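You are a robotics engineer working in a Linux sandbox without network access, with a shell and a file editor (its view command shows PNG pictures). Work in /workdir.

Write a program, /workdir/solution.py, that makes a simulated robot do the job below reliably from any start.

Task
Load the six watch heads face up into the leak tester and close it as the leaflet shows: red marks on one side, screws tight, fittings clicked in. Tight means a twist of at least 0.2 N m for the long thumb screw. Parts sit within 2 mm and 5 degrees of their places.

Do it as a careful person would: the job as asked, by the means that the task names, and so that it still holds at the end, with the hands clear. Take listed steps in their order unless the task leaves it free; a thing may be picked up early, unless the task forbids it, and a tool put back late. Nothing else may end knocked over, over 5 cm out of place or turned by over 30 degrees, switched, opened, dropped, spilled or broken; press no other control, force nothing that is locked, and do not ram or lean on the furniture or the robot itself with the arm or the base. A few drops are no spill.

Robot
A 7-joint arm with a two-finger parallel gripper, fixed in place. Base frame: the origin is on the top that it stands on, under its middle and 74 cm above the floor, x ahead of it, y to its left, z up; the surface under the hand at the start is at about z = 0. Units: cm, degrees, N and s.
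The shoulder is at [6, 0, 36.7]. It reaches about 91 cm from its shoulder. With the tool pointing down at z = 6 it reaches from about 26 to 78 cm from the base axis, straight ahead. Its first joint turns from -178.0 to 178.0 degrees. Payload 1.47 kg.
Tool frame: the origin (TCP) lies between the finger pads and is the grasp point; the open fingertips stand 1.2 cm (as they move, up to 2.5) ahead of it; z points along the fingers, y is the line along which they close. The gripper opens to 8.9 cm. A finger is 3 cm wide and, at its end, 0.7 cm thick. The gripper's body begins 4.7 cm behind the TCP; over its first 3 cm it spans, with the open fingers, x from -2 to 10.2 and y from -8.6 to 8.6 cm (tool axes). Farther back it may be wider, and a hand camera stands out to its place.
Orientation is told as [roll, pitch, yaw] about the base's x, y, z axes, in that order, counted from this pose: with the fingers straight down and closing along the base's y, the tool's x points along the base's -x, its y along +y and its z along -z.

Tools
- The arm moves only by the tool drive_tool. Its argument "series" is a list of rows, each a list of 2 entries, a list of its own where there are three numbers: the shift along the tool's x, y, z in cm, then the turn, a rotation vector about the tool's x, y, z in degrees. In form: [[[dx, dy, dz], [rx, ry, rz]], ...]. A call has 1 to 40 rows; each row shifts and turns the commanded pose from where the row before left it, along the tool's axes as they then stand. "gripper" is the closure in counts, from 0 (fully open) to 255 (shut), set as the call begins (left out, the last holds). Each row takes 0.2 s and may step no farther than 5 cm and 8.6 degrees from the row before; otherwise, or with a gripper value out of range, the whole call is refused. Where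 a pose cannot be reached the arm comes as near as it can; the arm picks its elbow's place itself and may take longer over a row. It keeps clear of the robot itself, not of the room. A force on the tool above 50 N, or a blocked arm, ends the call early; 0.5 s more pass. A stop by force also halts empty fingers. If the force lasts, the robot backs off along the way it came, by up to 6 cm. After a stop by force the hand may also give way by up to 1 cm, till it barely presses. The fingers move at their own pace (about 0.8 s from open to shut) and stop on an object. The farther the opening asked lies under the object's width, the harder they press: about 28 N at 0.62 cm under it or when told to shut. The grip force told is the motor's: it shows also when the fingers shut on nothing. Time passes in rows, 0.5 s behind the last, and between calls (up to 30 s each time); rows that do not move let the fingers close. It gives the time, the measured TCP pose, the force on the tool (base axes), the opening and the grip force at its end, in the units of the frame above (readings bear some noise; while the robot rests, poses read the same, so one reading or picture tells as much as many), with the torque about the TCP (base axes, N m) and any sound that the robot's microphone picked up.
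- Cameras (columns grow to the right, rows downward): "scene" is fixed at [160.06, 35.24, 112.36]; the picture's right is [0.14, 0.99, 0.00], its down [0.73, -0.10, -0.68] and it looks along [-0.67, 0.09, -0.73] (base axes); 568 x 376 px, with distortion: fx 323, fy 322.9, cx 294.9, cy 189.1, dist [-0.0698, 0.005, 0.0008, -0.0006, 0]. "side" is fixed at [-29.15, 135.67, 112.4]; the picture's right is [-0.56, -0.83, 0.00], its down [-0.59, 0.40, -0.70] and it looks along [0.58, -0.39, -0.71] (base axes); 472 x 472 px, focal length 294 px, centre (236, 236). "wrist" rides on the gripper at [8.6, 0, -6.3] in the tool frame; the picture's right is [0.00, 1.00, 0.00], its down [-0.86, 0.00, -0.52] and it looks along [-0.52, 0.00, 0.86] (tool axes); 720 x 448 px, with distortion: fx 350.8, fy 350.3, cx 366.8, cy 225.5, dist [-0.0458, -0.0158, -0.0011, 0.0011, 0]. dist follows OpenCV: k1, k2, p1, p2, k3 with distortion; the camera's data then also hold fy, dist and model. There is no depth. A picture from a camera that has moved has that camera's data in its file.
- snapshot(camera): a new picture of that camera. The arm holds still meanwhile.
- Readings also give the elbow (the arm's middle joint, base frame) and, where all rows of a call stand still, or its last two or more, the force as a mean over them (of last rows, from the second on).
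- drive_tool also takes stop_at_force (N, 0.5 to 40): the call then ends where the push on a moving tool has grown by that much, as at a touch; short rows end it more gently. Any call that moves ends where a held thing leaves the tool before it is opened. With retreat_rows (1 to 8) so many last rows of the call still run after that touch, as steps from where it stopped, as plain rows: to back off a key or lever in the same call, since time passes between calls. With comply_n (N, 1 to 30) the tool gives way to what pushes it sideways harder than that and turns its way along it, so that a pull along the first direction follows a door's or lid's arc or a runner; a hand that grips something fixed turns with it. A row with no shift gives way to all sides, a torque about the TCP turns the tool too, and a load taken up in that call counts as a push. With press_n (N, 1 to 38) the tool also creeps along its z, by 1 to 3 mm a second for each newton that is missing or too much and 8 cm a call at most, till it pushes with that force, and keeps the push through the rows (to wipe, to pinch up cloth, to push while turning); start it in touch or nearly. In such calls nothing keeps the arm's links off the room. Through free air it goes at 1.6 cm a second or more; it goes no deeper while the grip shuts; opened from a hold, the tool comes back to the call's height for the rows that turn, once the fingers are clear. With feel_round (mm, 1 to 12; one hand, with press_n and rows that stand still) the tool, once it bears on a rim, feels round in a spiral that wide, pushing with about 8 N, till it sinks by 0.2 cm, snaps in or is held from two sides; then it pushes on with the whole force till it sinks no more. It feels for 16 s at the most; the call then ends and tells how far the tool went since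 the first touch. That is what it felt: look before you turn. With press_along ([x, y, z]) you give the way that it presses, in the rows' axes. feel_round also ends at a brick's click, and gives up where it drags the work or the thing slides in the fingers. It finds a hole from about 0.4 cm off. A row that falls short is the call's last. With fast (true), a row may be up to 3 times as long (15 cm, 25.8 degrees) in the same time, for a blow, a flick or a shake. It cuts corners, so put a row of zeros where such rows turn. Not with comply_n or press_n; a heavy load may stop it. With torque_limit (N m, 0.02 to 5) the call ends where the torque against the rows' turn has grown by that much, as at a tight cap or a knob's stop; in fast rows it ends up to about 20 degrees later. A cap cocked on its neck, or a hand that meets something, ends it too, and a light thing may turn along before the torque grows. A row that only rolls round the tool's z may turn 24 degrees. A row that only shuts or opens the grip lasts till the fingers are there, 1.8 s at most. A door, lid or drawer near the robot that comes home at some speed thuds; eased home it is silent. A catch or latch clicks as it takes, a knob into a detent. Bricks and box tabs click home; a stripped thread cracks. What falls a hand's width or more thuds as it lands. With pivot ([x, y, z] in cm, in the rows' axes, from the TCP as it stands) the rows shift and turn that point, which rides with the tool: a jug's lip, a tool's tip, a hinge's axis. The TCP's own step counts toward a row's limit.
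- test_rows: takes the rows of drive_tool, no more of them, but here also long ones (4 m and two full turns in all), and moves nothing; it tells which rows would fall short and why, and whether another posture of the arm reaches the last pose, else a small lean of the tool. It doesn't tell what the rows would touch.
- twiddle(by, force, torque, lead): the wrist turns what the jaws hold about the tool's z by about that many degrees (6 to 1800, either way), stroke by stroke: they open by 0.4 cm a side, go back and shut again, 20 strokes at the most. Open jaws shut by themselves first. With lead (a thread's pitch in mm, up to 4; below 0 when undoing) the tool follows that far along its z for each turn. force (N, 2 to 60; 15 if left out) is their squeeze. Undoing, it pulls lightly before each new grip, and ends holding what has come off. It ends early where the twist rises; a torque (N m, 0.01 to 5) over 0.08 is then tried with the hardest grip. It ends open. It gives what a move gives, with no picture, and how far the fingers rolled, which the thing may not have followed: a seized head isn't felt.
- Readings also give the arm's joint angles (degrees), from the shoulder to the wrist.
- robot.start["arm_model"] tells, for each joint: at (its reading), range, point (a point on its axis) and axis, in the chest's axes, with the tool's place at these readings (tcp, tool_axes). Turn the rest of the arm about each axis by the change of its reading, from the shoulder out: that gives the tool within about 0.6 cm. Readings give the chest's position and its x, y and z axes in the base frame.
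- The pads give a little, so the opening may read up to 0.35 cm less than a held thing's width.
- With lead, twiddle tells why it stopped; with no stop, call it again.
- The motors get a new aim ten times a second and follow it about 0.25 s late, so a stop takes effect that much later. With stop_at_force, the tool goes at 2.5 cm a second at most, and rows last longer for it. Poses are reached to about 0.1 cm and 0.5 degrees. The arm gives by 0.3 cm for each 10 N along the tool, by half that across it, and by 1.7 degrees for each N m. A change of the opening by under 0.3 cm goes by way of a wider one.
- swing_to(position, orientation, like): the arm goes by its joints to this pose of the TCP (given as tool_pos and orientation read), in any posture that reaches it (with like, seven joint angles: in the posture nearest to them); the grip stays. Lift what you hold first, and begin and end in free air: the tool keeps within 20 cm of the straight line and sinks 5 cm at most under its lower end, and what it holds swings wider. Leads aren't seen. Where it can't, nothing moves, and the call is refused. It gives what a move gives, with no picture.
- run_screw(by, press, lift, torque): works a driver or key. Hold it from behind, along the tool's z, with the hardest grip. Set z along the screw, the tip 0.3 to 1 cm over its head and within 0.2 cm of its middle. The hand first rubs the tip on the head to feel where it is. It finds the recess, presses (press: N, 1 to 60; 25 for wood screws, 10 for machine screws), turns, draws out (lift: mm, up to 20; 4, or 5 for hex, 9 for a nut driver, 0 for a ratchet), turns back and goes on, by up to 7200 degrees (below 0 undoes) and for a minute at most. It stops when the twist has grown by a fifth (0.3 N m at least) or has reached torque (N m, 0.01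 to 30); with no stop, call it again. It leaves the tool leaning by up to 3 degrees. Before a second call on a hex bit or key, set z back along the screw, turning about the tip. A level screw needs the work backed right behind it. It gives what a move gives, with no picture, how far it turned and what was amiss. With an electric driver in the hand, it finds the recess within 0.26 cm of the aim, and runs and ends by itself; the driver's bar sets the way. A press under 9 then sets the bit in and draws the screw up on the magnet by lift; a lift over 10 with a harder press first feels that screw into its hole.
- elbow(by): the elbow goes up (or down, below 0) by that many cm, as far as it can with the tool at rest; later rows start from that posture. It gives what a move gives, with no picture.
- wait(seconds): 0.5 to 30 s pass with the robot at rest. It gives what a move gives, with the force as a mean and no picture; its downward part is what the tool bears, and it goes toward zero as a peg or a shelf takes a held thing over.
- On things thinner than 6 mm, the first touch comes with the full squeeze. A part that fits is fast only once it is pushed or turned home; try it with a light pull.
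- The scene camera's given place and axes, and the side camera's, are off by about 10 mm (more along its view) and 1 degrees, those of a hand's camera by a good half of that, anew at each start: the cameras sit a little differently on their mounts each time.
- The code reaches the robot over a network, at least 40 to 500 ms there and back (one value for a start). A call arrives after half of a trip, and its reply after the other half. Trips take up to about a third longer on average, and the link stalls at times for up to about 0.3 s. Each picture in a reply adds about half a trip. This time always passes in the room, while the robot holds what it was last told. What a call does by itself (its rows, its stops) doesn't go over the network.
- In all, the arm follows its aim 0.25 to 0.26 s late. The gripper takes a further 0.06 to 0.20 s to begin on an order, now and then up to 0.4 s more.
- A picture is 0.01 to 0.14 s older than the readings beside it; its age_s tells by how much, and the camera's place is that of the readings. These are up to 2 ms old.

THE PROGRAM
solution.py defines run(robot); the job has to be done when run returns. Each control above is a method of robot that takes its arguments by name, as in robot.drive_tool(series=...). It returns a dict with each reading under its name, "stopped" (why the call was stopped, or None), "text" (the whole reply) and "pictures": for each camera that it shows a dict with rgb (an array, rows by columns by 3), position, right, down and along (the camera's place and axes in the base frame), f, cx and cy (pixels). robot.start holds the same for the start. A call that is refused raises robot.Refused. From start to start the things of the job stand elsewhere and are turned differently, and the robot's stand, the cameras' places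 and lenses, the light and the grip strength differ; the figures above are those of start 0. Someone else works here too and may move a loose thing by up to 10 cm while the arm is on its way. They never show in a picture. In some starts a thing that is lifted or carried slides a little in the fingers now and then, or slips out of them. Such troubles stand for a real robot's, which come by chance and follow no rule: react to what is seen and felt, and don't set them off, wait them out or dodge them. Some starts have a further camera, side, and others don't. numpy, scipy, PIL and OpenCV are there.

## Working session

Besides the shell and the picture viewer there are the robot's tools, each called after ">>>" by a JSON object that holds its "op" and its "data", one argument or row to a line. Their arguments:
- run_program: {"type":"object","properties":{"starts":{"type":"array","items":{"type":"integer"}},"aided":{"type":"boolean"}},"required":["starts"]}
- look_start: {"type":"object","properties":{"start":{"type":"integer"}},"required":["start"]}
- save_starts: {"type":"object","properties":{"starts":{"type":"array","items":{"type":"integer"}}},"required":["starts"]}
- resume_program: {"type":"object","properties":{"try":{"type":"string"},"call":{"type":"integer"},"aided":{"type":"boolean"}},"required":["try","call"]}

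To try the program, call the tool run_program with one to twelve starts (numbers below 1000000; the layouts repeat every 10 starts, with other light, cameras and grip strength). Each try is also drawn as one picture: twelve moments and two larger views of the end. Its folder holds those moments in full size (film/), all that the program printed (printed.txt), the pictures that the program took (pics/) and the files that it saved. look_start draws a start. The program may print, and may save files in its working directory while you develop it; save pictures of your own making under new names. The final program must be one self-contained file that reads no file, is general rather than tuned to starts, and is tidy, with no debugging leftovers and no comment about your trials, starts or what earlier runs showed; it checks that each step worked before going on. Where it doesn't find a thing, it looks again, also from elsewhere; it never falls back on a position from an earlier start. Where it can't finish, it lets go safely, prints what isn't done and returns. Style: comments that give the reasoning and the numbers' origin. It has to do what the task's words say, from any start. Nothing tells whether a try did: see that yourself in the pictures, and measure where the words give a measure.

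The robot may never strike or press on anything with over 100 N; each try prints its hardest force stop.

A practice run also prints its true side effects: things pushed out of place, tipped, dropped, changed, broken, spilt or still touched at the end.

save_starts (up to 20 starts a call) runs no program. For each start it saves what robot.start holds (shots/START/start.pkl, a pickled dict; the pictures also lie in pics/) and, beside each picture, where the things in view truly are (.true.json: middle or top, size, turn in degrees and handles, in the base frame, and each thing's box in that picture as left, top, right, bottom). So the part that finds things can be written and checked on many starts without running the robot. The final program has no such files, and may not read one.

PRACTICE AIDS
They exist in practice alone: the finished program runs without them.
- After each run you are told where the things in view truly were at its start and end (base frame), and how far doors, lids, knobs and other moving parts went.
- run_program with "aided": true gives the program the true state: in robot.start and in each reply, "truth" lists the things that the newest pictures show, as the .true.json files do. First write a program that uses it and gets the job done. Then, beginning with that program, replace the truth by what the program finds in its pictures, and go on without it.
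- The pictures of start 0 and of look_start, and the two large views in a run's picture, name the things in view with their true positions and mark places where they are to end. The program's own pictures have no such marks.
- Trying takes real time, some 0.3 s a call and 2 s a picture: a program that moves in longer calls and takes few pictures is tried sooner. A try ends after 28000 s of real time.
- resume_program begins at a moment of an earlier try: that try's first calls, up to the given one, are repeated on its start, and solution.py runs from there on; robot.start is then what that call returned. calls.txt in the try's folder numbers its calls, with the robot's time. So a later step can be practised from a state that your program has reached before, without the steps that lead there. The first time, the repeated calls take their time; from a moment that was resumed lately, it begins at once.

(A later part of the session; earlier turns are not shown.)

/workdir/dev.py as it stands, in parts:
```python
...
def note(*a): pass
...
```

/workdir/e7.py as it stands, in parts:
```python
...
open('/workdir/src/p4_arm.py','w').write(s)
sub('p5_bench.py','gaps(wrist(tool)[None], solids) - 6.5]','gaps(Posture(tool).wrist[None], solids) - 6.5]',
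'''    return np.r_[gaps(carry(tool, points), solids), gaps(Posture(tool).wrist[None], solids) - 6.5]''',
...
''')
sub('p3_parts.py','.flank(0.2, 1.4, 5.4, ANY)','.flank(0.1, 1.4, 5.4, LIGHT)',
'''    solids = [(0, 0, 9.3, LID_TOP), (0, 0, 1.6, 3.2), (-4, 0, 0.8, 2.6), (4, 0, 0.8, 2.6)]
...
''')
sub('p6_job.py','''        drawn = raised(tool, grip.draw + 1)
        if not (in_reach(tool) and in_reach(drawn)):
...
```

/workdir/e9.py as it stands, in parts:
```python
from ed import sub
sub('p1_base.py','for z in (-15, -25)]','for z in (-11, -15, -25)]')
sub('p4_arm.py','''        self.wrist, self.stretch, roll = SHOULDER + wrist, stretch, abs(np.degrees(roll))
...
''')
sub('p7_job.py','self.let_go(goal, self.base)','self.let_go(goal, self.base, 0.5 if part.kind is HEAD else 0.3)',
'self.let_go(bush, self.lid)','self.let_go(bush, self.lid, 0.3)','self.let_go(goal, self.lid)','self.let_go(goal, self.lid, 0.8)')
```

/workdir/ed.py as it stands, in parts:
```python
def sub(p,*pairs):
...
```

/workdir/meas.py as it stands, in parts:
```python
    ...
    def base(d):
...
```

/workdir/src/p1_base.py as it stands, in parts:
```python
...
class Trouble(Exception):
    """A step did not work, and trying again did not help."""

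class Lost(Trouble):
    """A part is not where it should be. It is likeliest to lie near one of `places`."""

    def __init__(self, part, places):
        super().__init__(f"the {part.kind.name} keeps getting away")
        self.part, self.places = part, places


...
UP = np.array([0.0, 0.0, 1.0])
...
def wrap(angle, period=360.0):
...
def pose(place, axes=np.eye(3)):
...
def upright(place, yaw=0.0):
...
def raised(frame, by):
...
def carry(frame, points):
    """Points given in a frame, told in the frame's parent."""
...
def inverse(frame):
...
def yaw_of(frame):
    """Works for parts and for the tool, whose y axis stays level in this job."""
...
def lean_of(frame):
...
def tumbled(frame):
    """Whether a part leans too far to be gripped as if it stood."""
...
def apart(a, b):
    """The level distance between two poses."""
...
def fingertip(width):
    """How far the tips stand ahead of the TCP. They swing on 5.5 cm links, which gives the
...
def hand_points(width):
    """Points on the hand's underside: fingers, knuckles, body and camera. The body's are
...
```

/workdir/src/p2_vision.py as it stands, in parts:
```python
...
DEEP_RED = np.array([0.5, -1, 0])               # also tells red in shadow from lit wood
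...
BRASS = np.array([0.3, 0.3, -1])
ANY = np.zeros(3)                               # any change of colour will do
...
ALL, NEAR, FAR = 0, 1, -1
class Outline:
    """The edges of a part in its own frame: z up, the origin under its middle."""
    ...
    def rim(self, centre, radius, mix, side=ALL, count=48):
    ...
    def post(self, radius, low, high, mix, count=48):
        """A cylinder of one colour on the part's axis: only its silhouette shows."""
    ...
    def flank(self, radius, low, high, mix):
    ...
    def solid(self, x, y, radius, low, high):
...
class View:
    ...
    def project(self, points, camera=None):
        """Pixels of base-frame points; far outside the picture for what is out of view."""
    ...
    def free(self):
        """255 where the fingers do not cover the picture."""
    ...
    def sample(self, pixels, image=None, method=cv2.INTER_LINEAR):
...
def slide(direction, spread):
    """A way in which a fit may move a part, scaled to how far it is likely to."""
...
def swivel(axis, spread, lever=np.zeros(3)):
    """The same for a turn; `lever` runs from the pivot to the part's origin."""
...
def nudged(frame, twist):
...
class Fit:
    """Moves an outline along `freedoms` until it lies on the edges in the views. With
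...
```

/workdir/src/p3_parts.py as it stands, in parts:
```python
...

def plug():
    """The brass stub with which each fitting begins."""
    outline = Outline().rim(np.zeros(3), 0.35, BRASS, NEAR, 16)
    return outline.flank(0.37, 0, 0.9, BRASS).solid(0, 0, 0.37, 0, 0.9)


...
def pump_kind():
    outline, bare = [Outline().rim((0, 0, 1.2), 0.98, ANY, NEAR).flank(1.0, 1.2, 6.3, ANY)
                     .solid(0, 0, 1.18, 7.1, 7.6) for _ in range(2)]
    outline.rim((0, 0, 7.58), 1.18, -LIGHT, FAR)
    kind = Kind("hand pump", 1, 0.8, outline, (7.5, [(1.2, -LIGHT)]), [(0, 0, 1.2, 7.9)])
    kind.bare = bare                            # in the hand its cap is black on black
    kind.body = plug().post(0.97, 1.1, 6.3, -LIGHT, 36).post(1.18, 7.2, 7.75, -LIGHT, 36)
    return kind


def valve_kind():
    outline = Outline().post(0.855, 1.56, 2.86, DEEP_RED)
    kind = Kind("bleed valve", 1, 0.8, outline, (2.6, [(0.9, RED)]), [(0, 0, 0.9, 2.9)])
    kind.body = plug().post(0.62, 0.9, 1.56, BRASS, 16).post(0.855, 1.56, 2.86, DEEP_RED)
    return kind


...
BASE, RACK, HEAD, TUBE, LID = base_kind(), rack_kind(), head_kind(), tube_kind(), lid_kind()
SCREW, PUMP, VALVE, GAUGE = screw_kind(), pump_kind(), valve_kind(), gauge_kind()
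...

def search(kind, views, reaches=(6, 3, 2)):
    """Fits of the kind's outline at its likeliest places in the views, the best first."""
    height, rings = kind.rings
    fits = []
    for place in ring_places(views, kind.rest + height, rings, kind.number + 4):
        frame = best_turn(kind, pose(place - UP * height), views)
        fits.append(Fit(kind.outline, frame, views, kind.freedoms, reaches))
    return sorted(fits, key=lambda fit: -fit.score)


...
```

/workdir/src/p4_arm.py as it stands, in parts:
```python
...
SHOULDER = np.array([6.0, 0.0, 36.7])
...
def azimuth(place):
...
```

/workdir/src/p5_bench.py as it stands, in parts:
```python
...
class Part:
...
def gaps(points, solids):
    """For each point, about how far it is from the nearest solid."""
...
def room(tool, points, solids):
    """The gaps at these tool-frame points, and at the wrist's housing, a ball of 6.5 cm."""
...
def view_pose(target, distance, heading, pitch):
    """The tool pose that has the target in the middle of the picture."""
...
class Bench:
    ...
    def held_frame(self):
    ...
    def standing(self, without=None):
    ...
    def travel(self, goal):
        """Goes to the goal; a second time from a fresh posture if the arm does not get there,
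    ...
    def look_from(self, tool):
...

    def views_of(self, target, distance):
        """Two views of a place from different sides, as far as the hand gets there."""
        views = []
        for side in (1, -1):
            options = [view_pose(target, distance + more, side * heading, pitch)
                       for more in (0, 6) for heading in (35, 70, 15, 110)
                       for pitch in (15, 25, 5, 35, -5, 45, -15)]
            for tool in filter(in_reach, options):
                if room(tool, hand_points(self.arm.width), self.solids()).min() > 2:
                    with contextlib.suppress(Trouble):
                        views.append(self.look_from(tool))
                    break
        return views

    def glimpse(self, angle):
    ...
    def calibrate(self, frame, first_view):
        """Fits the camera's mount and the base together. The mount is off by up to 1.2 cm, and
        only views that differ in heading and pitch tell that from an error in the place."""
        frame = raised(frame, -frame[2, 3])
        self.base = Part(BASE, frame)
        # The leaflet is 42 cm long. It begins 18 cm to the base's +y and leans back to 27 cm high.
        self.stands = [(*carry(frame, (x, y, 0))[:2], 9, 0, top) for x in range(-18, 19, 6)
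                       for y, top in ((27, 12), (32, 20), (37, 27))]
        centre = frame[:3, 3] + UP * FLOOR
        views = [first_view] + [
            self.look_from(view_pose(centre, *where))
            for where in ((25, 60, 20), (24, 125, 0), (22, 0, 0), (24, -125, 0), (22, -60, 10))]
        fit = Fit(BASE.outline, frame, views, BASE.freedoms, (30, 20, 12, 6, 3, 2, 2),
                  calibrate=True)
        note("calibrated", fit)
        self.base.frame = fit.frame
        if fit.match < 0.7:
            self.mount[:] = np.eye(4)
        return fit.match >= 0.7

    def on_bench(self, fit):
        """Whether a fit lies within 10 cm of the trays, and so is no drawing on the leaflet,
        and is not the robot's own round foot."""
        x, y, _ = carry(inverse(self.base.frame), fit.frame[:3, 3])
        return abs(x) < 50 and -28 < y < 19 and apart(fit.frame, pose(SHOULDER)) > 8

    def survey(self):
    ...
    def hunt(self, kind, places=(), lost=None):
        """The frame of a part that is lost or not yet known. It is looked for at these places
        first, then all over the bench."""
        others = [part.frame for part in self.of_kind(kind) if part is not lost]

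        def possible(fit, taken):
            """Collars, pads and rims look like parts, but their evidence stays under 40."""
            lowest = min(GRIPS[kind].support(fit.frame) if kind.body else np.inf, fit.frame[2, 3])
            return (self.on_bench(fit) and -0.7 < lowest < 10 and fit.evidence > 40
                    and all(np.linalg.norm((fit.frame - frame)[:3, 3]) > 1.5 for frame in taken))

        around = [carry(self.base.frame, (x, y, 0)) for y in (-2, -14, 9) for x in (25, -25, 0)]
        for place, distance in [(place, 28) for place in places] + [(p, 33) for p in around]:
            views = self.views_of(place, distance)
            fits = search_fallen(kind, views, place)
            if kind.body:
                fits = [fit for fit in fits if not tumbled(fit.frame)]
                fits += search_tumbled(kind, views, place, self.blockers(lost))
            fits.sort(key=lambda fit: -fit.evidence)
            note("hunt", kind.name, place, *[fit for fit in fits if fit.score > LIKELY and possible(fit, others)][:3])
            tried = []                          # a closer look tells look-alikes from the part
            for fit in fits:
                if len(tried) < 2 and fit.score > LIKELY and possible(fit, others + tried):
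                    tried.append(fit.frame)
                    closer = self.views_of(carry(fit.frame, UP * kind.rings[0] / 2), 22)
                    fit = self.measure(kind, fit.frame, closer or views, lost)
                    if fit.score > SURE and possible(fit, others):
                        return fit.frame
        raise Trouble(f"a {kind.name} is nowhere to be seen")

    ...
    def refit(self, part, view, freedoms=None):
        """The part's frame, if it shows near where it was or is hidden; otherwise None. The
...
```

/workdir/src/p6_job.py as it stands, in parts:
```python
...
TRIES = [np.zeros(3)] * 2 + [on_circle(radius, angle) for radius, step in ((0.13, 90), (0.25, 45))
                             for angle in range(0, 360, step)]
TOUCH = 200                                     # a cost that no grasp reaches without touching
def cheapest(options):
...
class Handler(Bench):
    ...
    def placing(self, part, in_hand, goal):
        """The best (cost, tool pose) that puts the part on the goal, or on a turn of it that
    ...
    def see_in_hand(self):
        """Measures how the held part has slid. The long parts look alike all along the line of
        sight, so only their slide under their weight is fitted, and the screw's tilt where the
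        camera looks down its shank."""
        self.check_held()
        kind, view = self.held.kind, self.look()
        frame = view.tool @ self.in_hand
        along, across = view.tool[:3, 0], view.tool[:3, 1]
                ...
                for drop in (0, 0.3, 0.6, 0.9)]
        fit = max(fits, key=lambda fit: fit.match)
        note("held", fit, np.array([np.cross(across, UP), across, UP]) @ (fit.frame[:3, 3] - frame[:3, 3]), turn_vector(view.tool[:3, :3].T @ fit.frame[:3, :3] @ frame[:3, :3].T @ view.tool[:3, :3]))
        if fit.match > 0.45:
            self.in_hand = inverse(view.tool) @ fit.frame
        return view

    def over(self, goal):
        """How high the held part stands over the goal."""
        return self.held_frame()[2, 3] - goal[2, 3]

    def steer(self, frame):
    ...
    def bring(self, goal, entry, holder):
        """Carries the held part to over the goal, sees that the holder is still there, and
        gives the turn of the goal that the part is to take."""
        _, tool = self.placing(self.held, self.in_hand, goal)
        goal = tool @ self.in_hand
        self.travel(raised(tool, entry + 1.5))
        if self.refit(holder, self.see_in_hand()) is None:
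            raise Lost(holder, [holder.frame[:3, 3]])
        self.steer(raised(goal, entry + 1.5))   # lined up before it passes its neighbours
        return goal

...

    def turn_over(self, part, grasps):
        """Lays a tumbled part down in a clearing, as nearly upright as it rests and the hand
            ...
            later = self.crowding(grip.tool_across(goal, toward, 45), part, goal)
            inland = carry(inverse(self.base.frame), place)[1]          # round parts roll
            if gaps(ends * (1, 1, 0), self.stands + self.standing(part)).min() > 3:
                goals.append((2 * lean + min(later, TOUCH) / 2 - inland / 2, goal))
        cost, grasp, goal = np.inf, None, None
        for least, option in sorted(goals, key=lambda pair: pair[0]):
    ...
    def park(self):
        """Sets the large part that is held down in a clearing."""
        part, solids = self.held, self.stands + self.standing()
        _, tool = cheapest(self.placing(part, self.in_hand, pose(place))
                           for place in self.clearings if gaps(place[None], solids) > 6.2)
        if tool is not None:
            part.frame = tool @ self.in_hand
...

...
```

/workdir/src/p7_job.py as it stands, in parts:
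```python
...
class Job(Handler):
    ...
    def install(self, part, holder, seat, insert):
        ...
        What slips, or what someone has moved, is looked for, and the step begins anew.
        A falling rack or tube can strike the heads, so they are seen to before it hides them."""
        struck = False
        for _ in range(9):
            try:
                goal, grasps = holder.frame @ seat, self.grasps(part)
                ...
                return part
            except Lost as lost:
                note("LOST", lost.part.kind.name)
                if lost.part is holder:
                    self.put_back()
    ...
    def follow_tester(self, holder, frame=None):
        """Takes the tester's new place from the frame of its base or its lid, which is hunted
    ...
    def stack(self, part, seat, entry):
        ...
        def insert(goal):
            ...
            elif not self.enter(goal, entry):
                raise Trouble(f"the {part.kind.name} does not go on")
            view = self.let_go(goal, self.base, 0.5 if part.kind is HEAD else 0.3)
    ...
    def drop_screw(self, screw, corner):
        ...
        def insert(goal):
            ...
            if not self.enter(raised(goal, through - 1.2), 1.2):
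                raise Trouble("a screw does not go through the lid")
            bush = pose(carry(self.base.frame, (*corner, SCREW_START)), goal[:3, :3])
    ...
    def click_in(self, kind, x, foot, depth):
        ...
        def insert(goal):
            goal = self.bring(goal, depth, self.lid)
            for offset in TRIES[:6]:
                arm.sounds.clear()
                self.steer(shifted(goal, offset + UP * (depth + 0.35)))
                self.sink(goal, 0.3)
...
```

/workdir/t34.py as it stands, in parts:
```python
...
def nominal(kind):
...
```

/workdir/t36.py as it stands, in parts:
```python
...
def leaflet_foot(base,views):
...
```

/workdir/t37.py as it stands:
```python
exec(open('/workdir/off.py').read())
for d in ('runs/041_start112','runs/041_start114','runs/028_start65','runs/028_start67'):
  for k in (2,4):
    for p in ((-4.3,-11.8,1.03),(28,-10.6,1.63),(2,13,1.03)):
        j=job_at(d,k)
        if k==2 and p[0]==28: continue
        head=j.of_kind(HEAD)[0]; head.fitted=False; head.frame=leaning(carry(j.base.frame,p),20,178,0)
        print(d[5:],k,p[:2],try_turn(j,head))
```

```bash
cd /workdir && cat > /tmp/e.py <<'EOF'
from ed import sub
sub('p1_base.py', '''class Lost(Trouble):''', '''class Stuck(Trouble):
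    """The part in the hand does not go into its place."""


class Lost(Trouble):''')
sub('p3_parts.py',
'''def plug():
    """The brass stub with which each fitting begins."""
    outline = Outline().rim(np.zeros(3), 0.35, BRASS, NEAR, 16)
    return outline.flank(0.37, 0, 0.9, BRASS).solid(0, 0, 0.37, 0, 0.9)
''','''def plug(mix=BRASS, count=16):
    """The brass stub with which each fitting begins."""
    outline = Outline().rim(np.zeros(3), 0.35, mix, NEAR, count)
    return outline.flank(0.37, 0, 0.9, mix).solid(0, 0, 0.37, 0, 0.9)
''',
'''    outline, bare = [Outline().rim((0, 0, 1.2), 0.98, ANY, NEAR).flank(1.0, 1.2, 6.3, ANY)
                     .solid(0, 0, 1.18, 7.1, 7.6) for _ in range(2)]
''','''    outline, bare = [part.rim((0, 0, 1.2), 0.98, ANY, NEAR).flank(1.0, 1.2, 6.3, ANY)
                     .solid(0, 0, 1.18, 7.1, 7.6) for part in (Outline(), plug(ANY, 24))]
''',
'''    kind.bare = bare                            # in the hand its cap is black on black
''','''    kind.bare = bare.solid(0, 0, 1.0, 1.2, 6.3)     # in the hand its cap is black on black
''',
'''    kind.body = plug().post(0.62, 0.9, 1.56, BRASS, 16)''','''    kind.bare = plug(ANY, 24).solid(0, 0, 0.65, 0.9, 1.56).post(0.855, 1.56, 2.86, DEEP_RED)
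    kind.body = plug().post(0.62, 0.9, 1.56, BRASS, 16)''',
'''def search(kind, views''','''def leaflet_foot(base, views):
    """The frame of the leaflet's lower edge, somewhere to the base's +y: the line across which
    the wood gives way to paper, which has more blue for its red."""
    feet = [base @ upright((0, y, 0), yaw) for y in np.arange(13, 28, 0.25)
            for yaw in range(-20, 21)]
    strips = [(x, y, z) for y, z in ((-0.4, 0), (0.3, 0.4)) for x in range(-10, 11)]
    points, score = np.array([carry(foot, strips) for foot in feet]), np.zeros(len(feet))
    for view in views:
        pixels = view.project(points)
        rgb, shows = view.sample(pixels), np.hsplit(view.sample(pixels, view.free()) == 255, 2)
        wood, paper = np.hsplit(rgb[..., 2] / (rgb[..., 0] + 5), 2)
        score += np.sum(np.clip(paper - wood, -0.15, 0.15) * shows[0] * shows[1], axis=1)
    return feet[np.argmax(score)]


def leaflet_solids(foot):
    """Steps round the leaflet, which is 42 cm long and leans back by 19 cm to 27 cm high."""
    return [(*carry(foot, (x, 15 + y, 0))[:2], 15, 0, 1.42 * behind) for x in range(-18, 19, 9)
            for y, behind in itertools.pairwise((0, 2, 4, 7, 11, 15, 19))]


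def search(kind, views''')
sub('p5_bench.py',
'''    def views_of(self, target, distance):
        """Two views of a place from different sides, as far as the hand gets there."""
        views = []
        for side in (1, -1):
            options = [view_pose(target, distance + more, side * heading, pitch)
                       for more in (0, 6) for heading in (35, 70, 15, 110)
                       for pitch in (15, 25, 5, 35, -5, 45, -15)]
            for tool in filter(in_reach, options):
                if room(tool, hand_points(self.arm.width), self.solids()).min() > 2:
                    with contextlib.suppress(Trouble):
                        views.append(self.look_from(tool))
                    break
        return views
''','''    def first_view(self, tools):
        """A list of the view from the first of these poses that has room; empty if none has, or
        if the hand does not get there."""
        for tool in filter(in_reach, tools):
            if room(tool, hand_points(self.arm.width), self.solids()).min() > 2:
                with contextlib.suppress(Trouble):
                    return [self.look_from(tool)]
                break
        return []

    def views_of(self, target, distance):
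        """Two views of a place from different sides."""
        return [view for side in (1, -1) for view in self.first_view(
            view_pose(target, distance + more, side * heading, pitch) for more in (0, 6)
            for heading in (35, 70, 15, 110) for pitch in (15, 25, 5, 35, -5, 45, -15))]

    def close_views(self, kind, frame):
        """From above, a head on its edge does not show which side is its face, nor one on its
        face how it leans. So it is also looked at aslant, from over its axis."""
        middle = carry(frame, UP * kind.rings[0] / 2)
        views = self.views_of(middle, 22)
        if kind is HEAD and tumbled(frame):
            heading = wrap(yaw_of(frame) - azimuth(middle), 180)
            views += self.first_view(view_pose(middle, 24, heading + aside, pitch)
                                     for pitch in (-10, 0, 60, 10) for aside in (0, 30, -30))
        return views
''',
'''        # The leaflet is 42 cm long. It begins 18 cm to the base's +y and leans back to 27 cm high.
        self.stands = [(*carry(frame, (x, y, 0))[:2], 9, 0, top) for x in range(-18, 19, 6)
                       for y, top in ((27, 12), (32, 20), (37, 27))]
''','''        # Until the leaflet is found, it is taken to stand right behind the trays.
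        self.stands = leaflet_solids(frame @ pose((0, 14, 0)))
''',
'''        self.base.frame = fit.frame
''','''        self.base.frame = fit.frame
        self.stands = leaflet_solids(leaflet_foot(fit.frame, views))
''',
'''        """Whether a fit lies within 10 cm of the trays, and so is no drawing on the leaflet,
        and is not the robot's own round foot."""
        x, y, _ = carry(inverse(self.base.frame), fit.frame[:3, 3])
        return abs(x) < 50 and -28 < y < 19 and apart(fit.frame, pose(SHOULDER)) > 8
''','''        """Whether a fit lies within 10 cm of the trays, or behind them down on the table, and so
        is no drawing on the leaflet; and is not the robot's own round foot."""
        x, y, z = carry(inverse(self.base.frame), fit.frame[:3, 3])
        return (abs(x) < 50 and -28 < y < (35 if z < 2.6 else 19)
                and apart(fit.frame, pose(SHOULDER)) > 8)
''',
'''                    closer = self.views_of(carry(fit.frame, UP * kind.rings[0] / 2), 22)
''','''                    closer = self.close_views(kind, fit.frame)
''')
sub('p6_job.py',
'''        """Measures how the held part has slid. The long parts look alike all along the line of
        sight, so only their slide under their weight is fitted, and the screw's tilt where the
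        camera looks down its shank."""''','''        """Measures how the held part has slid. The long parts look much alike all along the line
        of sight, so at first only their slide under their weight is fitted, and the screw's tilt
        where the camera looks down its shank. A larger tilt counts if it fits clearly better."""''',
'''        fit = max(fits, key=lambda fit: fit.match)
        note("held"''','''        fit = max(fits, key=lambda fit: fit.match)
        if kind in (SCREW, PUMP, VALVE, GAUGE) and fit.match < 0.85:
            freedoms = freedoms[:2] + [slide(np.cross(across, UP), 0.15), swivel(across, 6, lever)]
            fits = [Fit(outline, nudged(frame, slide(UP, -drop) + swivel(across, tilt, lever)),
                        [view], freedoms, (5, 3, 2))
                    for drop in (0, 0.4, 0.8, -0.4) for tilt in (0, 7, -7, 14, -14)]
            tilted = max(fits, key=lambda fit: fit.score)
            if tilted.match > max(fit.match + 0.15, 0.7):
                fit = tilted
        note("held"''',
'''        _, tool = self.placing(self.held, self.in_hand, goal)
        goal = tool @ self.in_hand
        self.travel(raised(tool, entry + 1.5))
        if self.refit(holder, self.see_in_hand()) is None:
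            raise Lost(holder, [holder.frame[:3, 3]])
''','''        for _ in range(2):                      # a part that has tilted needs another hand pose
            _, tool = self.placing(self.held, self.in_hand, goal)
            if tool is None:
                raise Stuck(f"the {self.held.kind.name} sits askew in the hand")
            goal = tool @ self.in_hand
            self.travel(raised(tool, entry + 1.5))
            if self.refit(holder, self.see_in_hand()) is None:
                raise Lost(holder, [holder.frame[:3, 3]])
            if lean_of(self.held_frame()) < 5:
                break
''',
'''            inland = carry(inverse(self.base.frame), place)[1]          # round parts roll
            if gaps(ends * (1, 1, 0), self.stands + self.standing(part)).min() > 3:
                goals.append((2 * lean + min(later, TOUCH) / 2 - inland / 2, goal))
''','''            # A head that is not turned as far as onto its edge falls back on its face.
            futile = 15 * np.clip(lean - 87, 0, 10) * (part.kind is HEAD)
            if gaps(ends * (1, 1, 0), self.stands + self.standing(part)).min() > 3:
                goals.append((2 * lean + futile + min(later, TOUCH) / 2 + self.brink(place), goal))
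''',
'''    def turn_over(self, part, grasps):''','''    def brink(self, place):
        """A cost that rises toward the table's front edge, since round parts roll."""
        return -carry(inverse(self.base.frame), place)[1] / 2

    def turn_over(self, part, grasps):''',
'''        """Sets the large part that is held down in a clearing."""
        part, solids = self.held, self.stands + self.standing()
        _, tool = cheapest(self.placing(part, self.in_hand, pose(place))
                           for place in self.clearings if gaps(place[None], solids) > 6.2)
''','''        """Sets the held part down in a clearing."""
        part, solids = self.held, self.stands + self.standing()
        options = [(self.brink(place), *self.placing(part, self.in_hand, pose(place)))
                   for place in self.clearings if gaps(place[None], solids) > 6.2]
        _, tool = cheapest((3 * brink + cost, tool) for brink, cost, tool in options)
''')
sub('p7_job.py',
'''        A falling rack or tube can strike the heads, so they are seen to before it hides them."""
        struck = False
        for _ in range(9):''','''        A falling rack or tube can strike the heads, so they are seen to before it hides them.
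        What does not go in is set down, and gets one more try with a fresh grip."""
        struck = regripped = False
        for _ in range(12):''',
'''            except Lost as lost:
                note("LOST", lost.part.kind.name)
                if lost.part is holder:''','''            except Stuck:
                note("STUCK", part.kind.name)
                if regripped:
                    raise
                regripped = True
                self.park()
                part.frame = self.hunt(part.kind, [part.frame[:3, 3]], part)
                self.follow_tester(holder)
            except Lost as lost:
                note("LOST", lost.part.kind.name)
                if lost.part is holder:''',
'''raise Trouble(f"the {part.kind.name} does not go on")''','''raise Stuck(f"the {part.kind.name} does not go on")''',
'''raise Trouble("a screw does not go through the lid")''','''raise Stuck("a screw does not go through the lid")''',
'''            goal = self.bring(goal, depth, self.lid)
            for offset in TRIES[:6]:
''','''            for offset in TRIES[:6]:
                goal = self.bring(goal, depth, self.lid)
''',
'''                self.see_in_hand()
            raise Trouble(f"the {kind.name} does not click in")''','''            raise Stuck(f"the {kind.name} does not click in")''')
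EOF
PYTHONPATH=. python3 /tmp/e.py && cat > t38.py <<'EOF'
__name__='x'
exec(open('/workdir/t34.py').read())
class A: pass
def see(kind,v,bel):
    j=Job.__new__(Job); j.held=Part(kind,np.eye(4)); j.in_hand=inverse(v.tool)@bel; j.check_held=lambda:None; j.look=lambda:v
    j.see_in_hand(); return v.tool@j.in_hand
for kind in (PUMP,VALVE,GAUGE,SCREW):
    N=nominal(kind); N=N[::max(len(N)//25,1)]; print(kind.name,len(N))
    for t,d in ((0,0),(0,.6),(5,.3),(-5,.3),(12,.6),(-12,.6),(12,0),(-12,0)):
        row=[]
        for h,v,f in N:
            across=v.tool[:3,1]; f=raised(f,h['dd'][2]); pv=carry(v.tool,(0,0,fingertip(v.width)-1.2))
            bel=nudged(f,swivel(across,t,f[:3,3]-pv)); bel=bel@pose(UP*d)
            e=see(kind,v,bel)[:3,3]-f[:3,3]; row.append(e@np.cross(across,UP))
        print(f'{t:3d} {d}',np.round(np.array(row)*10).astype(int))
EOF
time python3 t38.py
```

```text
hand pump 8
  0 0 [0 0 0 0 0 0 0 0]
  0 0.6 [0 0 0 0 0 0 0 0]
  5 0.3 [-3  0  1 -3 -3  1 -3  1]
 -5 0.3 [3 0 3 1 3 3 0 3]
 12 0.6 [-3  0  0  0 -1  1  0  1]
-12 0.6 [6 1 1 0 2 1 6 2]
 12 0 [-2  0  1  0  0  0  0  1]
-12 0 [0 1 1 1 1 2 7 2]
bleed valve 17
  0 0 [ 1 -1  0 -1  0  1  0  0  1  0  0  1  0  1  0  1  0]
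  0 0.6 [ 0 -1  0 -1  0  1  0  0  1  0  0  1  0  1  0  1  0]
  5 0.3 [-2  1 -3 -3 -2 -3 -3 -3 -2  0  1 -2  1  2 -3 -2 -3]
 -5 0.3 [2 1 1 1 1 3 2 2 2 0 1 2 2 3 1 3 2]
 12 0.6 [-5  0  1  0 -1 -7  0 -2  0  0  1 -6  1 -7 -2 -5 -7]
-12 0.6 [4 1 1 4 4 2 5 4 5 0 1 1 1 2 0 5 5]
 12 0 [-6  1  1  0 -1 -7  0 -3  0 -6  1 -6  1  2 -2 -5 -7]
-12 0 [5 1 1 5 4 2 5 4 5 0 2 2 1 2 4 6 5]
pressure gauge 17
  0 0 [ 1  0  1  0 -3  0  0 -1  0  1  1  2  0  1  0  0  0]
  0 0.6 [ 1  0  1  0 -3  0  0 -1  0  1  1  1  0  1  0  0  0]
  5 0.3 [-7 -3 -6 -7 -1 -6  0  0 -5 -7 -5 -5 -6 -6 -5 -7 -7]
 -5 0.3 [ 7  4 -1  6  3  6  6  6  4  0  5  5  6  0  4  7  7]
 12 0.6 [-1 -6 -6  0 -2  0  0  0 -2  0 -5 -5  0  0 -1 -1 -1]
-12 0.6 [0 7 0 0 0 1 1 1 5 1 6 0 1 0 5 0 1]
 12 0 [-1 -8 -6  0 -2 -1  0  0 -2  0 -1 -7  0  0 -1  0  0]
-12 0 [1 8 0 1 0 1 1 1 7 1 0 0 1 1 0 1 7]
thumb screw 30
  0 0 [ 1  1  1  1  0  0  1  0  1 -1  1  1  1  1  1  1  1  1  0  1  1  1  1  1  1  1  0  0  1  0]
  0 0.6 [1 1 1 0 0 0 1 0 1 0 0 1 1 1 1 1 1 1 0 1 1 1 1 1 1 1 0 0 1 0]
  5 0.3 [-2  9  0  0  0 -3  1  0 -3 -5  0  0  2  1 -2 -1  0  1  0  1  1 -3 -2 -2  1 -2 -4 -3  1  0]
 -5 0.3 [2 5 2 1 1 3 1 7 1 0 3 2 2 4 2 2 3 1 4 4 1 1 7 3 1 4 3 1 1 2]
 12 0.6 [ 1  0  0  0  0  1  1  0  2 -6  0  0  2  1  2  1  1  1  0  1  1  1  1  1  1  1  0  0  1  0]
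-12 0.6 [ 9 10  0  0  0  1  9  7  2  0 10 10  9  1  2  5  1  5  7  1  1  9 10  1  1 10  0  0 10  0]
 12 0 [1 0 0 0 0 1 1 0 2 0 0 0 2 1 2 1 1 1 0 1 1 1 1 1 1 1 0 0 1 0]
-12 0 [ 9 10  9  9  8  1  9  9  2  0  0  9  2  9  2  1  8  1  8  1  1  9  9 10  2  9  9  9  9  9]
real	1m3.151s
user	1m2.705s
sys	0m0.329s
```

```bash
cd /workdir && python3 t37.py | cut -c1-170
```

```text
041_start112 2 (-4.3, -11.8) cost 279 grasp [ -62.   54.    3.   -0.   60. -108.] c62 place [-60.  59.   3.  -0. -38. -88.] c33 lean 80 at [  4. -14.   2.] 2s
041_start112 2 (2, 13) cost 328 grasp [-39.  38.   3.   0.  55. 109.] c48 place [-60.  59.   3.   0. -36. -88.] c29 lean 90 at [  4. -14.   2.] 2s
041_start112 4 (-4.3, -11.8) cost 322 grasp [ -63.   54.    3.    0.   50. -117.] c38 place [-55.  59.   3.  -0. -38.  88.] c34 lean 90 at [  4. -14.   2.] 3s
041_start112 4 (28, -10.6) cost 321 grasp [-40.  72.   3.   0.  55.  -0.] c42 place [-55.  59.   3.  -0. -36.  88.] c29 lean 90 at [  4. -14.   2.] 2s
041_start112 4 (2, 13) cost 329 grasp [-39.  38.   3.   0.  55. 109.] c50 place [-60.  59.   3.   0. -36. -88.] c29 lean 90 at [  4. -14.   2.] 2s
041_start114 2 (-4.3, -11.8) cost 311 grasp [   4.   50.    3.    0.   55. -114.] c47 place [  6.  47.   3.   0. -34.  -0.] c19 lean 90 at [ -0. -14.   2.] 2s
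041_start114 2 (2, 13) cost 268 grasp [ -26.   49.    3.   -0.   60. -104.] c63 place [  6.  48.   3.   0. -38.  -0.] c26 lean 80 at [ -0. -14.   2.] 2s
041_start114 4 (-4.3, -11.8) cost 311 grasp [   4.   50.    3.    0.   55. -114.] c47 place [  6.  47.   3.   0. -34.  -0.] c19 lean 90 at [ -0. -14.   2.] 3s
041_start114 4 (28, -10.6) cost 263 grasp [   9.   18.    3.    0.   60. -119.] c56 place [  6.  48.   3.   0. -39.  -0.] c27 lean 80 at [ -0. -14.   2.] 1s
041_start114 4 (2, 13) cost 309 grasp [ -26.   49.    3.    0.   50. -114.] c38 place [  6.  48.   3.   0. -38.  -0.] c27 lean 90 at [ -0. -14.   2.] 2s
028_start65 2 (-4.3, -11.8) cost 267 grasp [ -35.   52.    3.    0.   60. -105.] c62 place [-27.  51.   3.   0. -38.  -0.] c26 lean 80 at [  4. -14.   2.] 2s
028_start65 2 (2, 13) cost 262 grasp [ -53.   30.    3.   -0.   60. -117.] c57 place [-27.  51.   3.  -0. -38.   0.] c25 lean 80 at [  4. -14.   2.] 1s
028_start65 4 (-4.3, -11.8) cost 267 grasp [ -35.   52.    3.    0.   60. -105.] c62 place [-27.  51.   3.   0. -38.  -0.] c26 lean 80 at [  4. -14.   2.] 2s
028_start65 4 (28, -10.6) cost 265 grasp [   4.   41.    3.    0.   60. -114.] c58 place [-27.  52.   3.   0. -39.  -0.] c27 lean 80 at [  4. -14.   2.] 2s
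028_start65 4 (2, 13) cost 309 grasp [ -53.   30.    3.    0.   50. -117.] c38 place [-27.  51.   3.  -0. -38.   0.] c26 lean 90 at [  4. -14.   2.] 2s
028_start67 2 (-4.3, -11.8) cost 311 grasp [  15.   51.    3.   -0.   55. -115.] c47 place [ 20.  53.   3.   0. -34.  -0.] c19 lean 90 at [ -0. -14.   2.] 2s
028_start67 2 (2, 13) cost 265 grasp [   1.   28.    3.    0.   60. -111.] c59 place [ 24.  51.   3.   0. -39.  -0.] c27 lean 80 at [  4. -14.   2.] 1s
028_start67 4 (-4.3, -11.8) cost 311 grasp [  15.   51.    3.   -0.   55. -115.] c47 place [ 24.  51.   3.   0. -34.  -0.] c19 lean 90 at [  4. -14.   2.] 3s
028_start67 4 (28, -10.6) cost 266 grasp [ 52.  43.   3.   0.  60. 108.] c60 place [ 24.  51.   3.  -0. -38.   0.] c27 lean 80 at [  4. -14.   2.] 2s
028_start67 4 (2, 13) cost 312 grasp [   1.   28.    3.    0.   55. -111.] c49 place [ 24.  51.   3.   0. -34.  -0.] c19 lean 90 at [  4. -14.   2.] 2s
```

```bash
cd /workdir && ls && wc -l src/*.py && ls runs | tail -20
```

```text
__pycache__
ba.py
build.py
dev.py
drop.py
dropbig.py
dropfit.py
e1.py
e10.py
e11.py
e12.py
e13.py
e14.py
e15.py
e16.py
e17.py
e18.py
e19.py
e2.py
e20.py
e3.py
e4.py
e5.py
e6.py
e7.py
e8.py
e9.py
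ed.py
ev.sh
ev2.sh
exfast.py
fallen025.pkl
fin.py
final_v7.py
helds.pkl
lg.sh
lib0.py
lib1.py
meas.py
mk.py
mont.py
off.py
p.out
pics
runs
shots
sm.sh
solution.py
src
src_old1
src_old2
src_old3
src_old4
src_old5
src_old6
src_old7
st1.py
start0
sv.py
t1.py
t10.py
t11.py
t12.py
t13.py
t14.py
t15.py
t16.py
t17.py
t18.py
t19.py
t2.py
t20.py
t21.py
t22.py
t3.py
t30.py
t31.py
t32.py
t33.py
t34.py
t35.py
t36.py
t37.py
t38.py
t4.py
t5.py
t6.py
t7.py
t8.py
t9.py
v
   77 src/devtail.py
   14 src/final_run.py
  163 src/p1_base.py
  329 src/p2_vision.py
  242 src/p3_parts.py
  265 src/p4_arm.py
  314 src/p5_bench.py
  289 src/p6_job.py
  292 src/p7_job.py
 1985 total
037_start108
038_start102
038_start107
038_start108
039_start102
039_start107
039_start108
040_start110
040_start111
040_start112
040_start113
040_start114
040_start115
040_start116
040_start117
040_start118
040_start119
041_start112
041_start114
041_start116
```

```bash
cd /workdir && cat src/p7_job.py
```

```text
# ----------------------------------------------------------------------------------------
# The job
# ----------------------------------------------------------------------------------------

CLOSED = FLOOR + TUBE_HEIGHT - LID_UNDER        # the height of the lid's foot on the tube
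SCREW_START, SCREW_SEAT = 2.3, 1.7              # a screw tip's height before and after turning
SCREW_LENGTH = 7.1                              # with its head
LEAD = 0.1                                      # an M6 thread's advance in a turn
TIGHT = 0.3                                     # N m: the 0.2 asked for, and half as much again


class Job(Handler):
    def __init__(self, robot):
        super().__init__(robot)
        self.loaded = []                        # (head, seat) in the rack that is on top
        self.screws = []                        # in the order of CORNERS

    @property
    def lid(self):
        return self.of_kind(LID)[0]

    def next_part(self, kind):
        loose = [part for part in self.of_kind(kind) if not part.fitted]
        return min(loose, key=lambda part: apart(part.frame, self.base.frame))

    def install(self, part, holder, seat, insert):
        """Takes a part and has `insert` put it on its seat, a pose in the holder's frame.
        What slips, or what someone has moved, is looked for, and the step begins anew.
        A falling rack or tube can strike the heads, so they are seen to before it hides them.
        What does not go in is set down, and gets one more try with a fresh grip."""
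        struck = regripped = False
        for _ in range(12):
            try:
                goal, grasps = holder.frame @ seat, self.grasps(part)
                cost, grasp = self.plan(part, goal, grasps)
                note("plan", part.kind.name, cost, grasp is not None and polar(grasp))
                if part.tumbled and (cost > TOUCH or part.shunned):
                    self.turn_over(part, grasps)
                    continue
                self.take(part, grasp)
                if holder is self.lid and apart(part.frame, goal) < 1 and self.sits_fast(1):
                    note("FAST", part.kind.name)
                    part.fitted = True          # its thread or its catch has it already
                    self.release(part.kind)
                    return part
                self.lift()
                if struck:
                    self.park()
                    self.settle_heads()
                    struck = False
                    continue
                insert(goal)
                return part
            except Stuck:
                note("STUCK", part.kind.name)
                if regripped:
                    raise
                regripped = True
                self.park()
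                part.frame = self.hunt(part.kind, [part.frame[:3, 3]], part)
                self.follow_tester(holder)
            except Lost as lost:
                note("LOST", lost.part.kind.name)
                if lost.part is holder:
                    self.put_back()
                    self.follow_tester(holder)
                else:
                    struck |= bool(self.loaded and self.held and part.kind in (RACK, TUBE))
                    self.release(part.kind)
                    part.frame, part.fitted = self.find_again(part, goal, lost.places), False
        raise Trouble(f"the {part.kind.name} keeps getting away")

    def find_again(self, part, goal, places):
        """The frame of a lost part. A slim one that has dropped into its hole or socket shows
        too little of itself for a search, so it is first looked for just there."""
        kind = part.kind
        if kind in (SCREW, PUMP, VALVE, GAUGE) and not part.shunned:
            views = self.views_of(carry(goal, UP * kind.rings[0] / 2), 20)
            fit = Fit(kind.outline, goal, views, LEVEL + HEIGHT, blockers=self.blockers(part))
            note("seat", kind.name, fit, fit.score)
            if fit.score > LIKELY and np.linalg.norm((fit.frame - goal)[:3, 3] * (3, 3, 1)) < 1:
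                return fit.frame
        return self.hunt(kind, places, part)

    def follow_tester(self, holder, frame=None):
        """Takes the tester's new place from the frame of its base or its lid, which is hunted
        for if none is given. All that sits in it went along."""
        if frame is None:
            frame = self.hunt(holder.kind, [holder.frame[:3, 3]], holder)
        frame = upright((*frame[:2, 3], holder.frame[2, 3]), yaw_of(frame))
        shift = frame @ inverse(holder.frame)
        for part in [self.base] + [part for part in self.parts if part.fitted]:
            part.frame = shift @ part.frame

    def stack(self, part, seat, entry):
        """Sets a part on the base or on what stands there already."""
        def insert(goal):
            goal = self.bring(goal, entry, self.base)
            # A head that hangs on its pocket's rim mostly drops in once it is let go.
            if part.kind is HEAD:
                self.enter(goal, entry, TRIES[:4])
            elif not self.enter(goal, entry):
                raise Stuck(f"the {part.kind.name} does not go on")
            view = self.let_go(goal, self.base, 0.5 if part.kind is HEAD else 0.3)
            if part.kind is not HEAD:           # what follows goes by its true place
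                self.spot(part, view)

        return self.install(part, self.base, seat, insert)

    def in_pocket(self, head, seat, views):
        """Whether a head lies face up and flat; on the pocket's rim it would lean by 4 degrees."""
        goal = self.base.frame @ seat
        fit = self.measure(HEAD, goal, views, head)
        note("pocket", fit, fit.frame[:3, 3] - goal[:3, 3])
        return fit.match > SURE and lean_of(fit.frame) < 3 and apart(fit.frame, goal) < 0.3

    def settle_heads(self):
        """Looks at the heads on top from close up, and sets those anew that are not right."""
        for _ in range(4):
            views = self.views_of(self.base.frame[:3, 3] + UP * self.loaded[0][1][2, 3], 20)
            amiss = [(head, seat) for head, seat in self.loaded
                     if not self.in_pocket(head, seat, views)]
            if not amiss:
                return
            for head, seat in amiss:
                head.frame = self.hunt(HEAD, [head.frame[:3, 3]], head)
                self.stack(head, seat, 0.3)
        raise Trouble("a watch head does not lie flat in its pocket")

    def load_rack(self, level):
        """Puts a rack on its peg, which is 0.7 cm long, and a head in each pocket."""
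        rack = self.stack(self.next_part(RACK), pose(UP * level), 0.7)
        seats = [inverse(self.base.frame) @ rack.frame @ pose(pocket) for pocket in POCKETS]
        self.loaded = [(self.stack(self.next_part(HEAD), seat, 0.3), seat) for seat in seats]
        self.settle_heads()

    def put_tube(self):
        """It is lined up before it passes the upper rack, 4 cm over its seat."""
        self.stack(self.next_part(TUBE), pose(UP * FLOOR), 4.0)

    def put_lid(self):
        """Both frames have the red mark at -x, so the marks come to one side."""
        self.stack(self.lid, pose(UP * CLOSED), LID_UNDER)

    def drop_screw(self, screw, corner):
        """Leads a screw through the lid and lets it go just over its bush: a held screw jerks
        the hand when the thread takes it."""
        loose = SCREW_START + 0.45
        through = CLOSED + LID_TOP - loose      # from the hole's mouth down to there

        def insert(goal):
            goal = self.bring(goal, through, self.lid)
            if not self.enter(raised(goal, through - 1.2), 1.2):
                raise Stuck("a screw does not go through the lid")
            bush = pose(carry(self.base.frame, (*corner, SCREW_START)), goal[:3, :3])
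            # Close to the robot the arm sags by 0.3 cm, so the last bit goes by the reading.
            self.steer(raised(bush, loose - SCREW_START + 0.4))
            self.arm.rise(loose - self.held_frame()[2, 3], pace=0.2)
            self.let_go(bush, self.lid, 0.3)

        return self.install(screw, self.lid, pose((*corner, loose - CLOSED)), insert)

    def put_screws(self):
        for corner in CORNERS:
            self.screws.append(self.drop_screw(self.next_part(SCREW), corner))

    def feel_height(self, screw):
        """Touches the screw's head from above, and rises again. Turning drags the tester by up
        to 3 mm, which a picture from one side does not tell from the screw's sinking."""
        arm, start = self.arm, self.arm.aim
        arm.fingers(0.5)
        length = SCREW_LENGTH + fingertip(arm.width)
        arm.rise(screw.frame[2, 3] + length + 0.5 - arm.aim[2, 3], stop_at_force=3)
        arm.rise(SCREW_SEAT + length - 0.5 - arm.aim[2, 3], pace=0.1, stop_at_force=2)
        note("felt", arm.tool[2, 3] - length, arm.force)
        screw.frame = raised(screw.frame, arm.tool[2, 3] - length - screw.frame[2, 3])
        arm.move(start, 1.0, rest=1, gripper=0)

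    def twist(self, screw, degrees):
        """Turns a screw in by so many degrees at most. Tells how far the fingers rolled and at
        what torque they stopped, and measures the screw's new height."""
        arm = self.arm
        # Gripped high, so that the fingertips end clear of the lid.
        grasp = GRIPS[SCREW].tool(upright(screw.frame[:3, 3] + UP * 0.4),
                                  azimuth(screw.frame[:3, 3]) + 180, 0)
        self.reach_for(screw, grasp)
        rolled, stop = 0, ""
        while rolled < degrees - 6 and not stop:
            arm.call("twiddle", by=min(degrees - rolled, 1800), lead=10 * LEAD, torque=TIGHT)
            rolled += max(arm.reply.get("fingers rolled", 0), 1)
            stop = arm.reply["stopped"] or ""
        arm.rise(3, pace=1.0)
        arm.unwind()
        arm.swing(raised(grasp, 6))
        self.feel_height(screw)
        note("lid", self.lid.frame[:3, 3])
        self.follow_tester(self.lid, self.refit(self.lid, self.look()))
        note("TURNED", rolled, stop, screw.frame[2, 3])
        told = [float(number) for number in re.findall(r"([\d.]+) N m", stop)]
        return rolled, TIGHT if "torque asked" in stop else min(told, default=0)

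    def drive_screw(self, number, degrees):
        """Turns a screw until it is tight, or by so many degrees if that is less than the six
        turns that it needs. One that spins on its bush without sinking is put in afresh."""
        screw = self.screws[number]
        for enough in (TIGHT, TIGHT, 0.25, 0.22):       # a weak grip may slip short of TIGHT
            before = screw.frame[2, 3]
            try:
                rolled, torque = self.twist(screw, degrees)
            except Lost:
                self.release(SCREW)
                self.follow_tester(self.lid)
                continue
            height = screw.frame[2, 3]
            if torque >= enough:
                if height > SCREW_SEAT + 0.3:
                    raise Trouble("a screw jams before it is home")
                return
            if degrees - 6 <= rolled and degrees < 2160 and before - height > 0.25:
                return
            if rolled > 1440 and height > SCREW_START - 0.15:
                self.drop_screw(screw, CORNERS[number])
        raise Trouble("a screw does not come tight")

    def tighten(self):
        """Crosswise, and the first only once the one across from it holds the lid level.
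        A screw may ease those before it, so these are tried once more."""
        self.drive_screw(0, 1900)
        for number in (1, 0, 2, 3, 1, 0, 2):
            self.drive_screw(number, 2900)

    def press(self, feel):
        """Pushes the held fitting down with 18 N, which overcomes its catch. The arm gives
        0.03 cm for each newton, so rising by that much takes the push off again."""
        arm = self.arm
        arm.call("drive_tool", series=[STILL] * 10, press_n=18,
                 press_along=(-arm.tool[2, :3]).tolist(), **({"feel_round": 3} if feel else {}))
        arm.rise(0.03 * arm.force[2], pace=0.1)
        arm.aim = arm.tool

    def click_in(self, kind, x, foot, depth):
        """Presses a fitting into the socket at `x` on the lid, where its foot ends at the height
        `foot`, `depth` under the socket's mouth. It is in when it withstands a light pull."""
        arm = self.arm

        def insert(goal):
            for offset in TRIES[:6]:
                goal = self.bring(goal, depth, self.lid)
                arm.sounds.clear()
                self.steer(shifted(goal, offset + UP * (depth + 0.35)))
                self.sink(goal, 0.3)
                for _ in range(2):
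                    if "snap" not in arm.sounds:
                        # Feeling round finds the hole, but drags the tester once it is found.
                        self.press(feel=self.over(goal) > 0.3)
                home = "snap" in arm.sounds or self.over(goal) < 0.15
                note("pressed", self.held_frame()[:3, 3] - goal[:3, 3], arm.sounds)
                if self.sits_fast(depth + 0.8) and home:
                    return self.let_go(goal, self.lid, 0.8)
            raise Stuck(f"the {kind.name} does not click in")

        self.spot(self.lid, self.look())
        self.install(self.next_part(kind), self.lid, pose((x, 0, foot)), insert)

    def steps(self):
        """The leaflet's steps. The pump goes into the socket with the black collar and the
        valve into the one with the red collar, beside the red mark."""
        return [("finding the tester", self.find_base),
                ("finding the parts", self.survey),
                ("the lower rack and its three heads", lambda: self.load_rack(FLOOR)),
                ("the upper rack and its three heads", lambda: self.load_rack(FLOOR + RACK_STEP)),
                ("the tube", self.put_tube),
                ("the lid", self.put_lid),
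                ("putting in the screws", self.put_screws),
                ("tightening the screws", self.tighten),
                ("the pump", lambda: self.click_in(PUMP, 4, 1.85, 0.75)),
                ("the bleed valve", lambda: self.click_in(VALVE, -4, 1.85, 0.75)),
                ("the gauge", lambda: self.click_in(GAUGE, 0, 2.3, 0.9))]

    def withdraw(self):
        """Leaves nothing in the hand, and the hand clear. A part that cannot be put back is
        lowered until it bears, and let go there."""
        if self.held:
            try:
                self.put_back()
            except Trouble:
                if self.arm.width > 0.2:
                    self.arm.rise(-self.held_frame()[2, 3], pace=0.3, stop_at_force=4)
                self.release(self.held.kind)
        self.arm.rise(10, rest=1)
```

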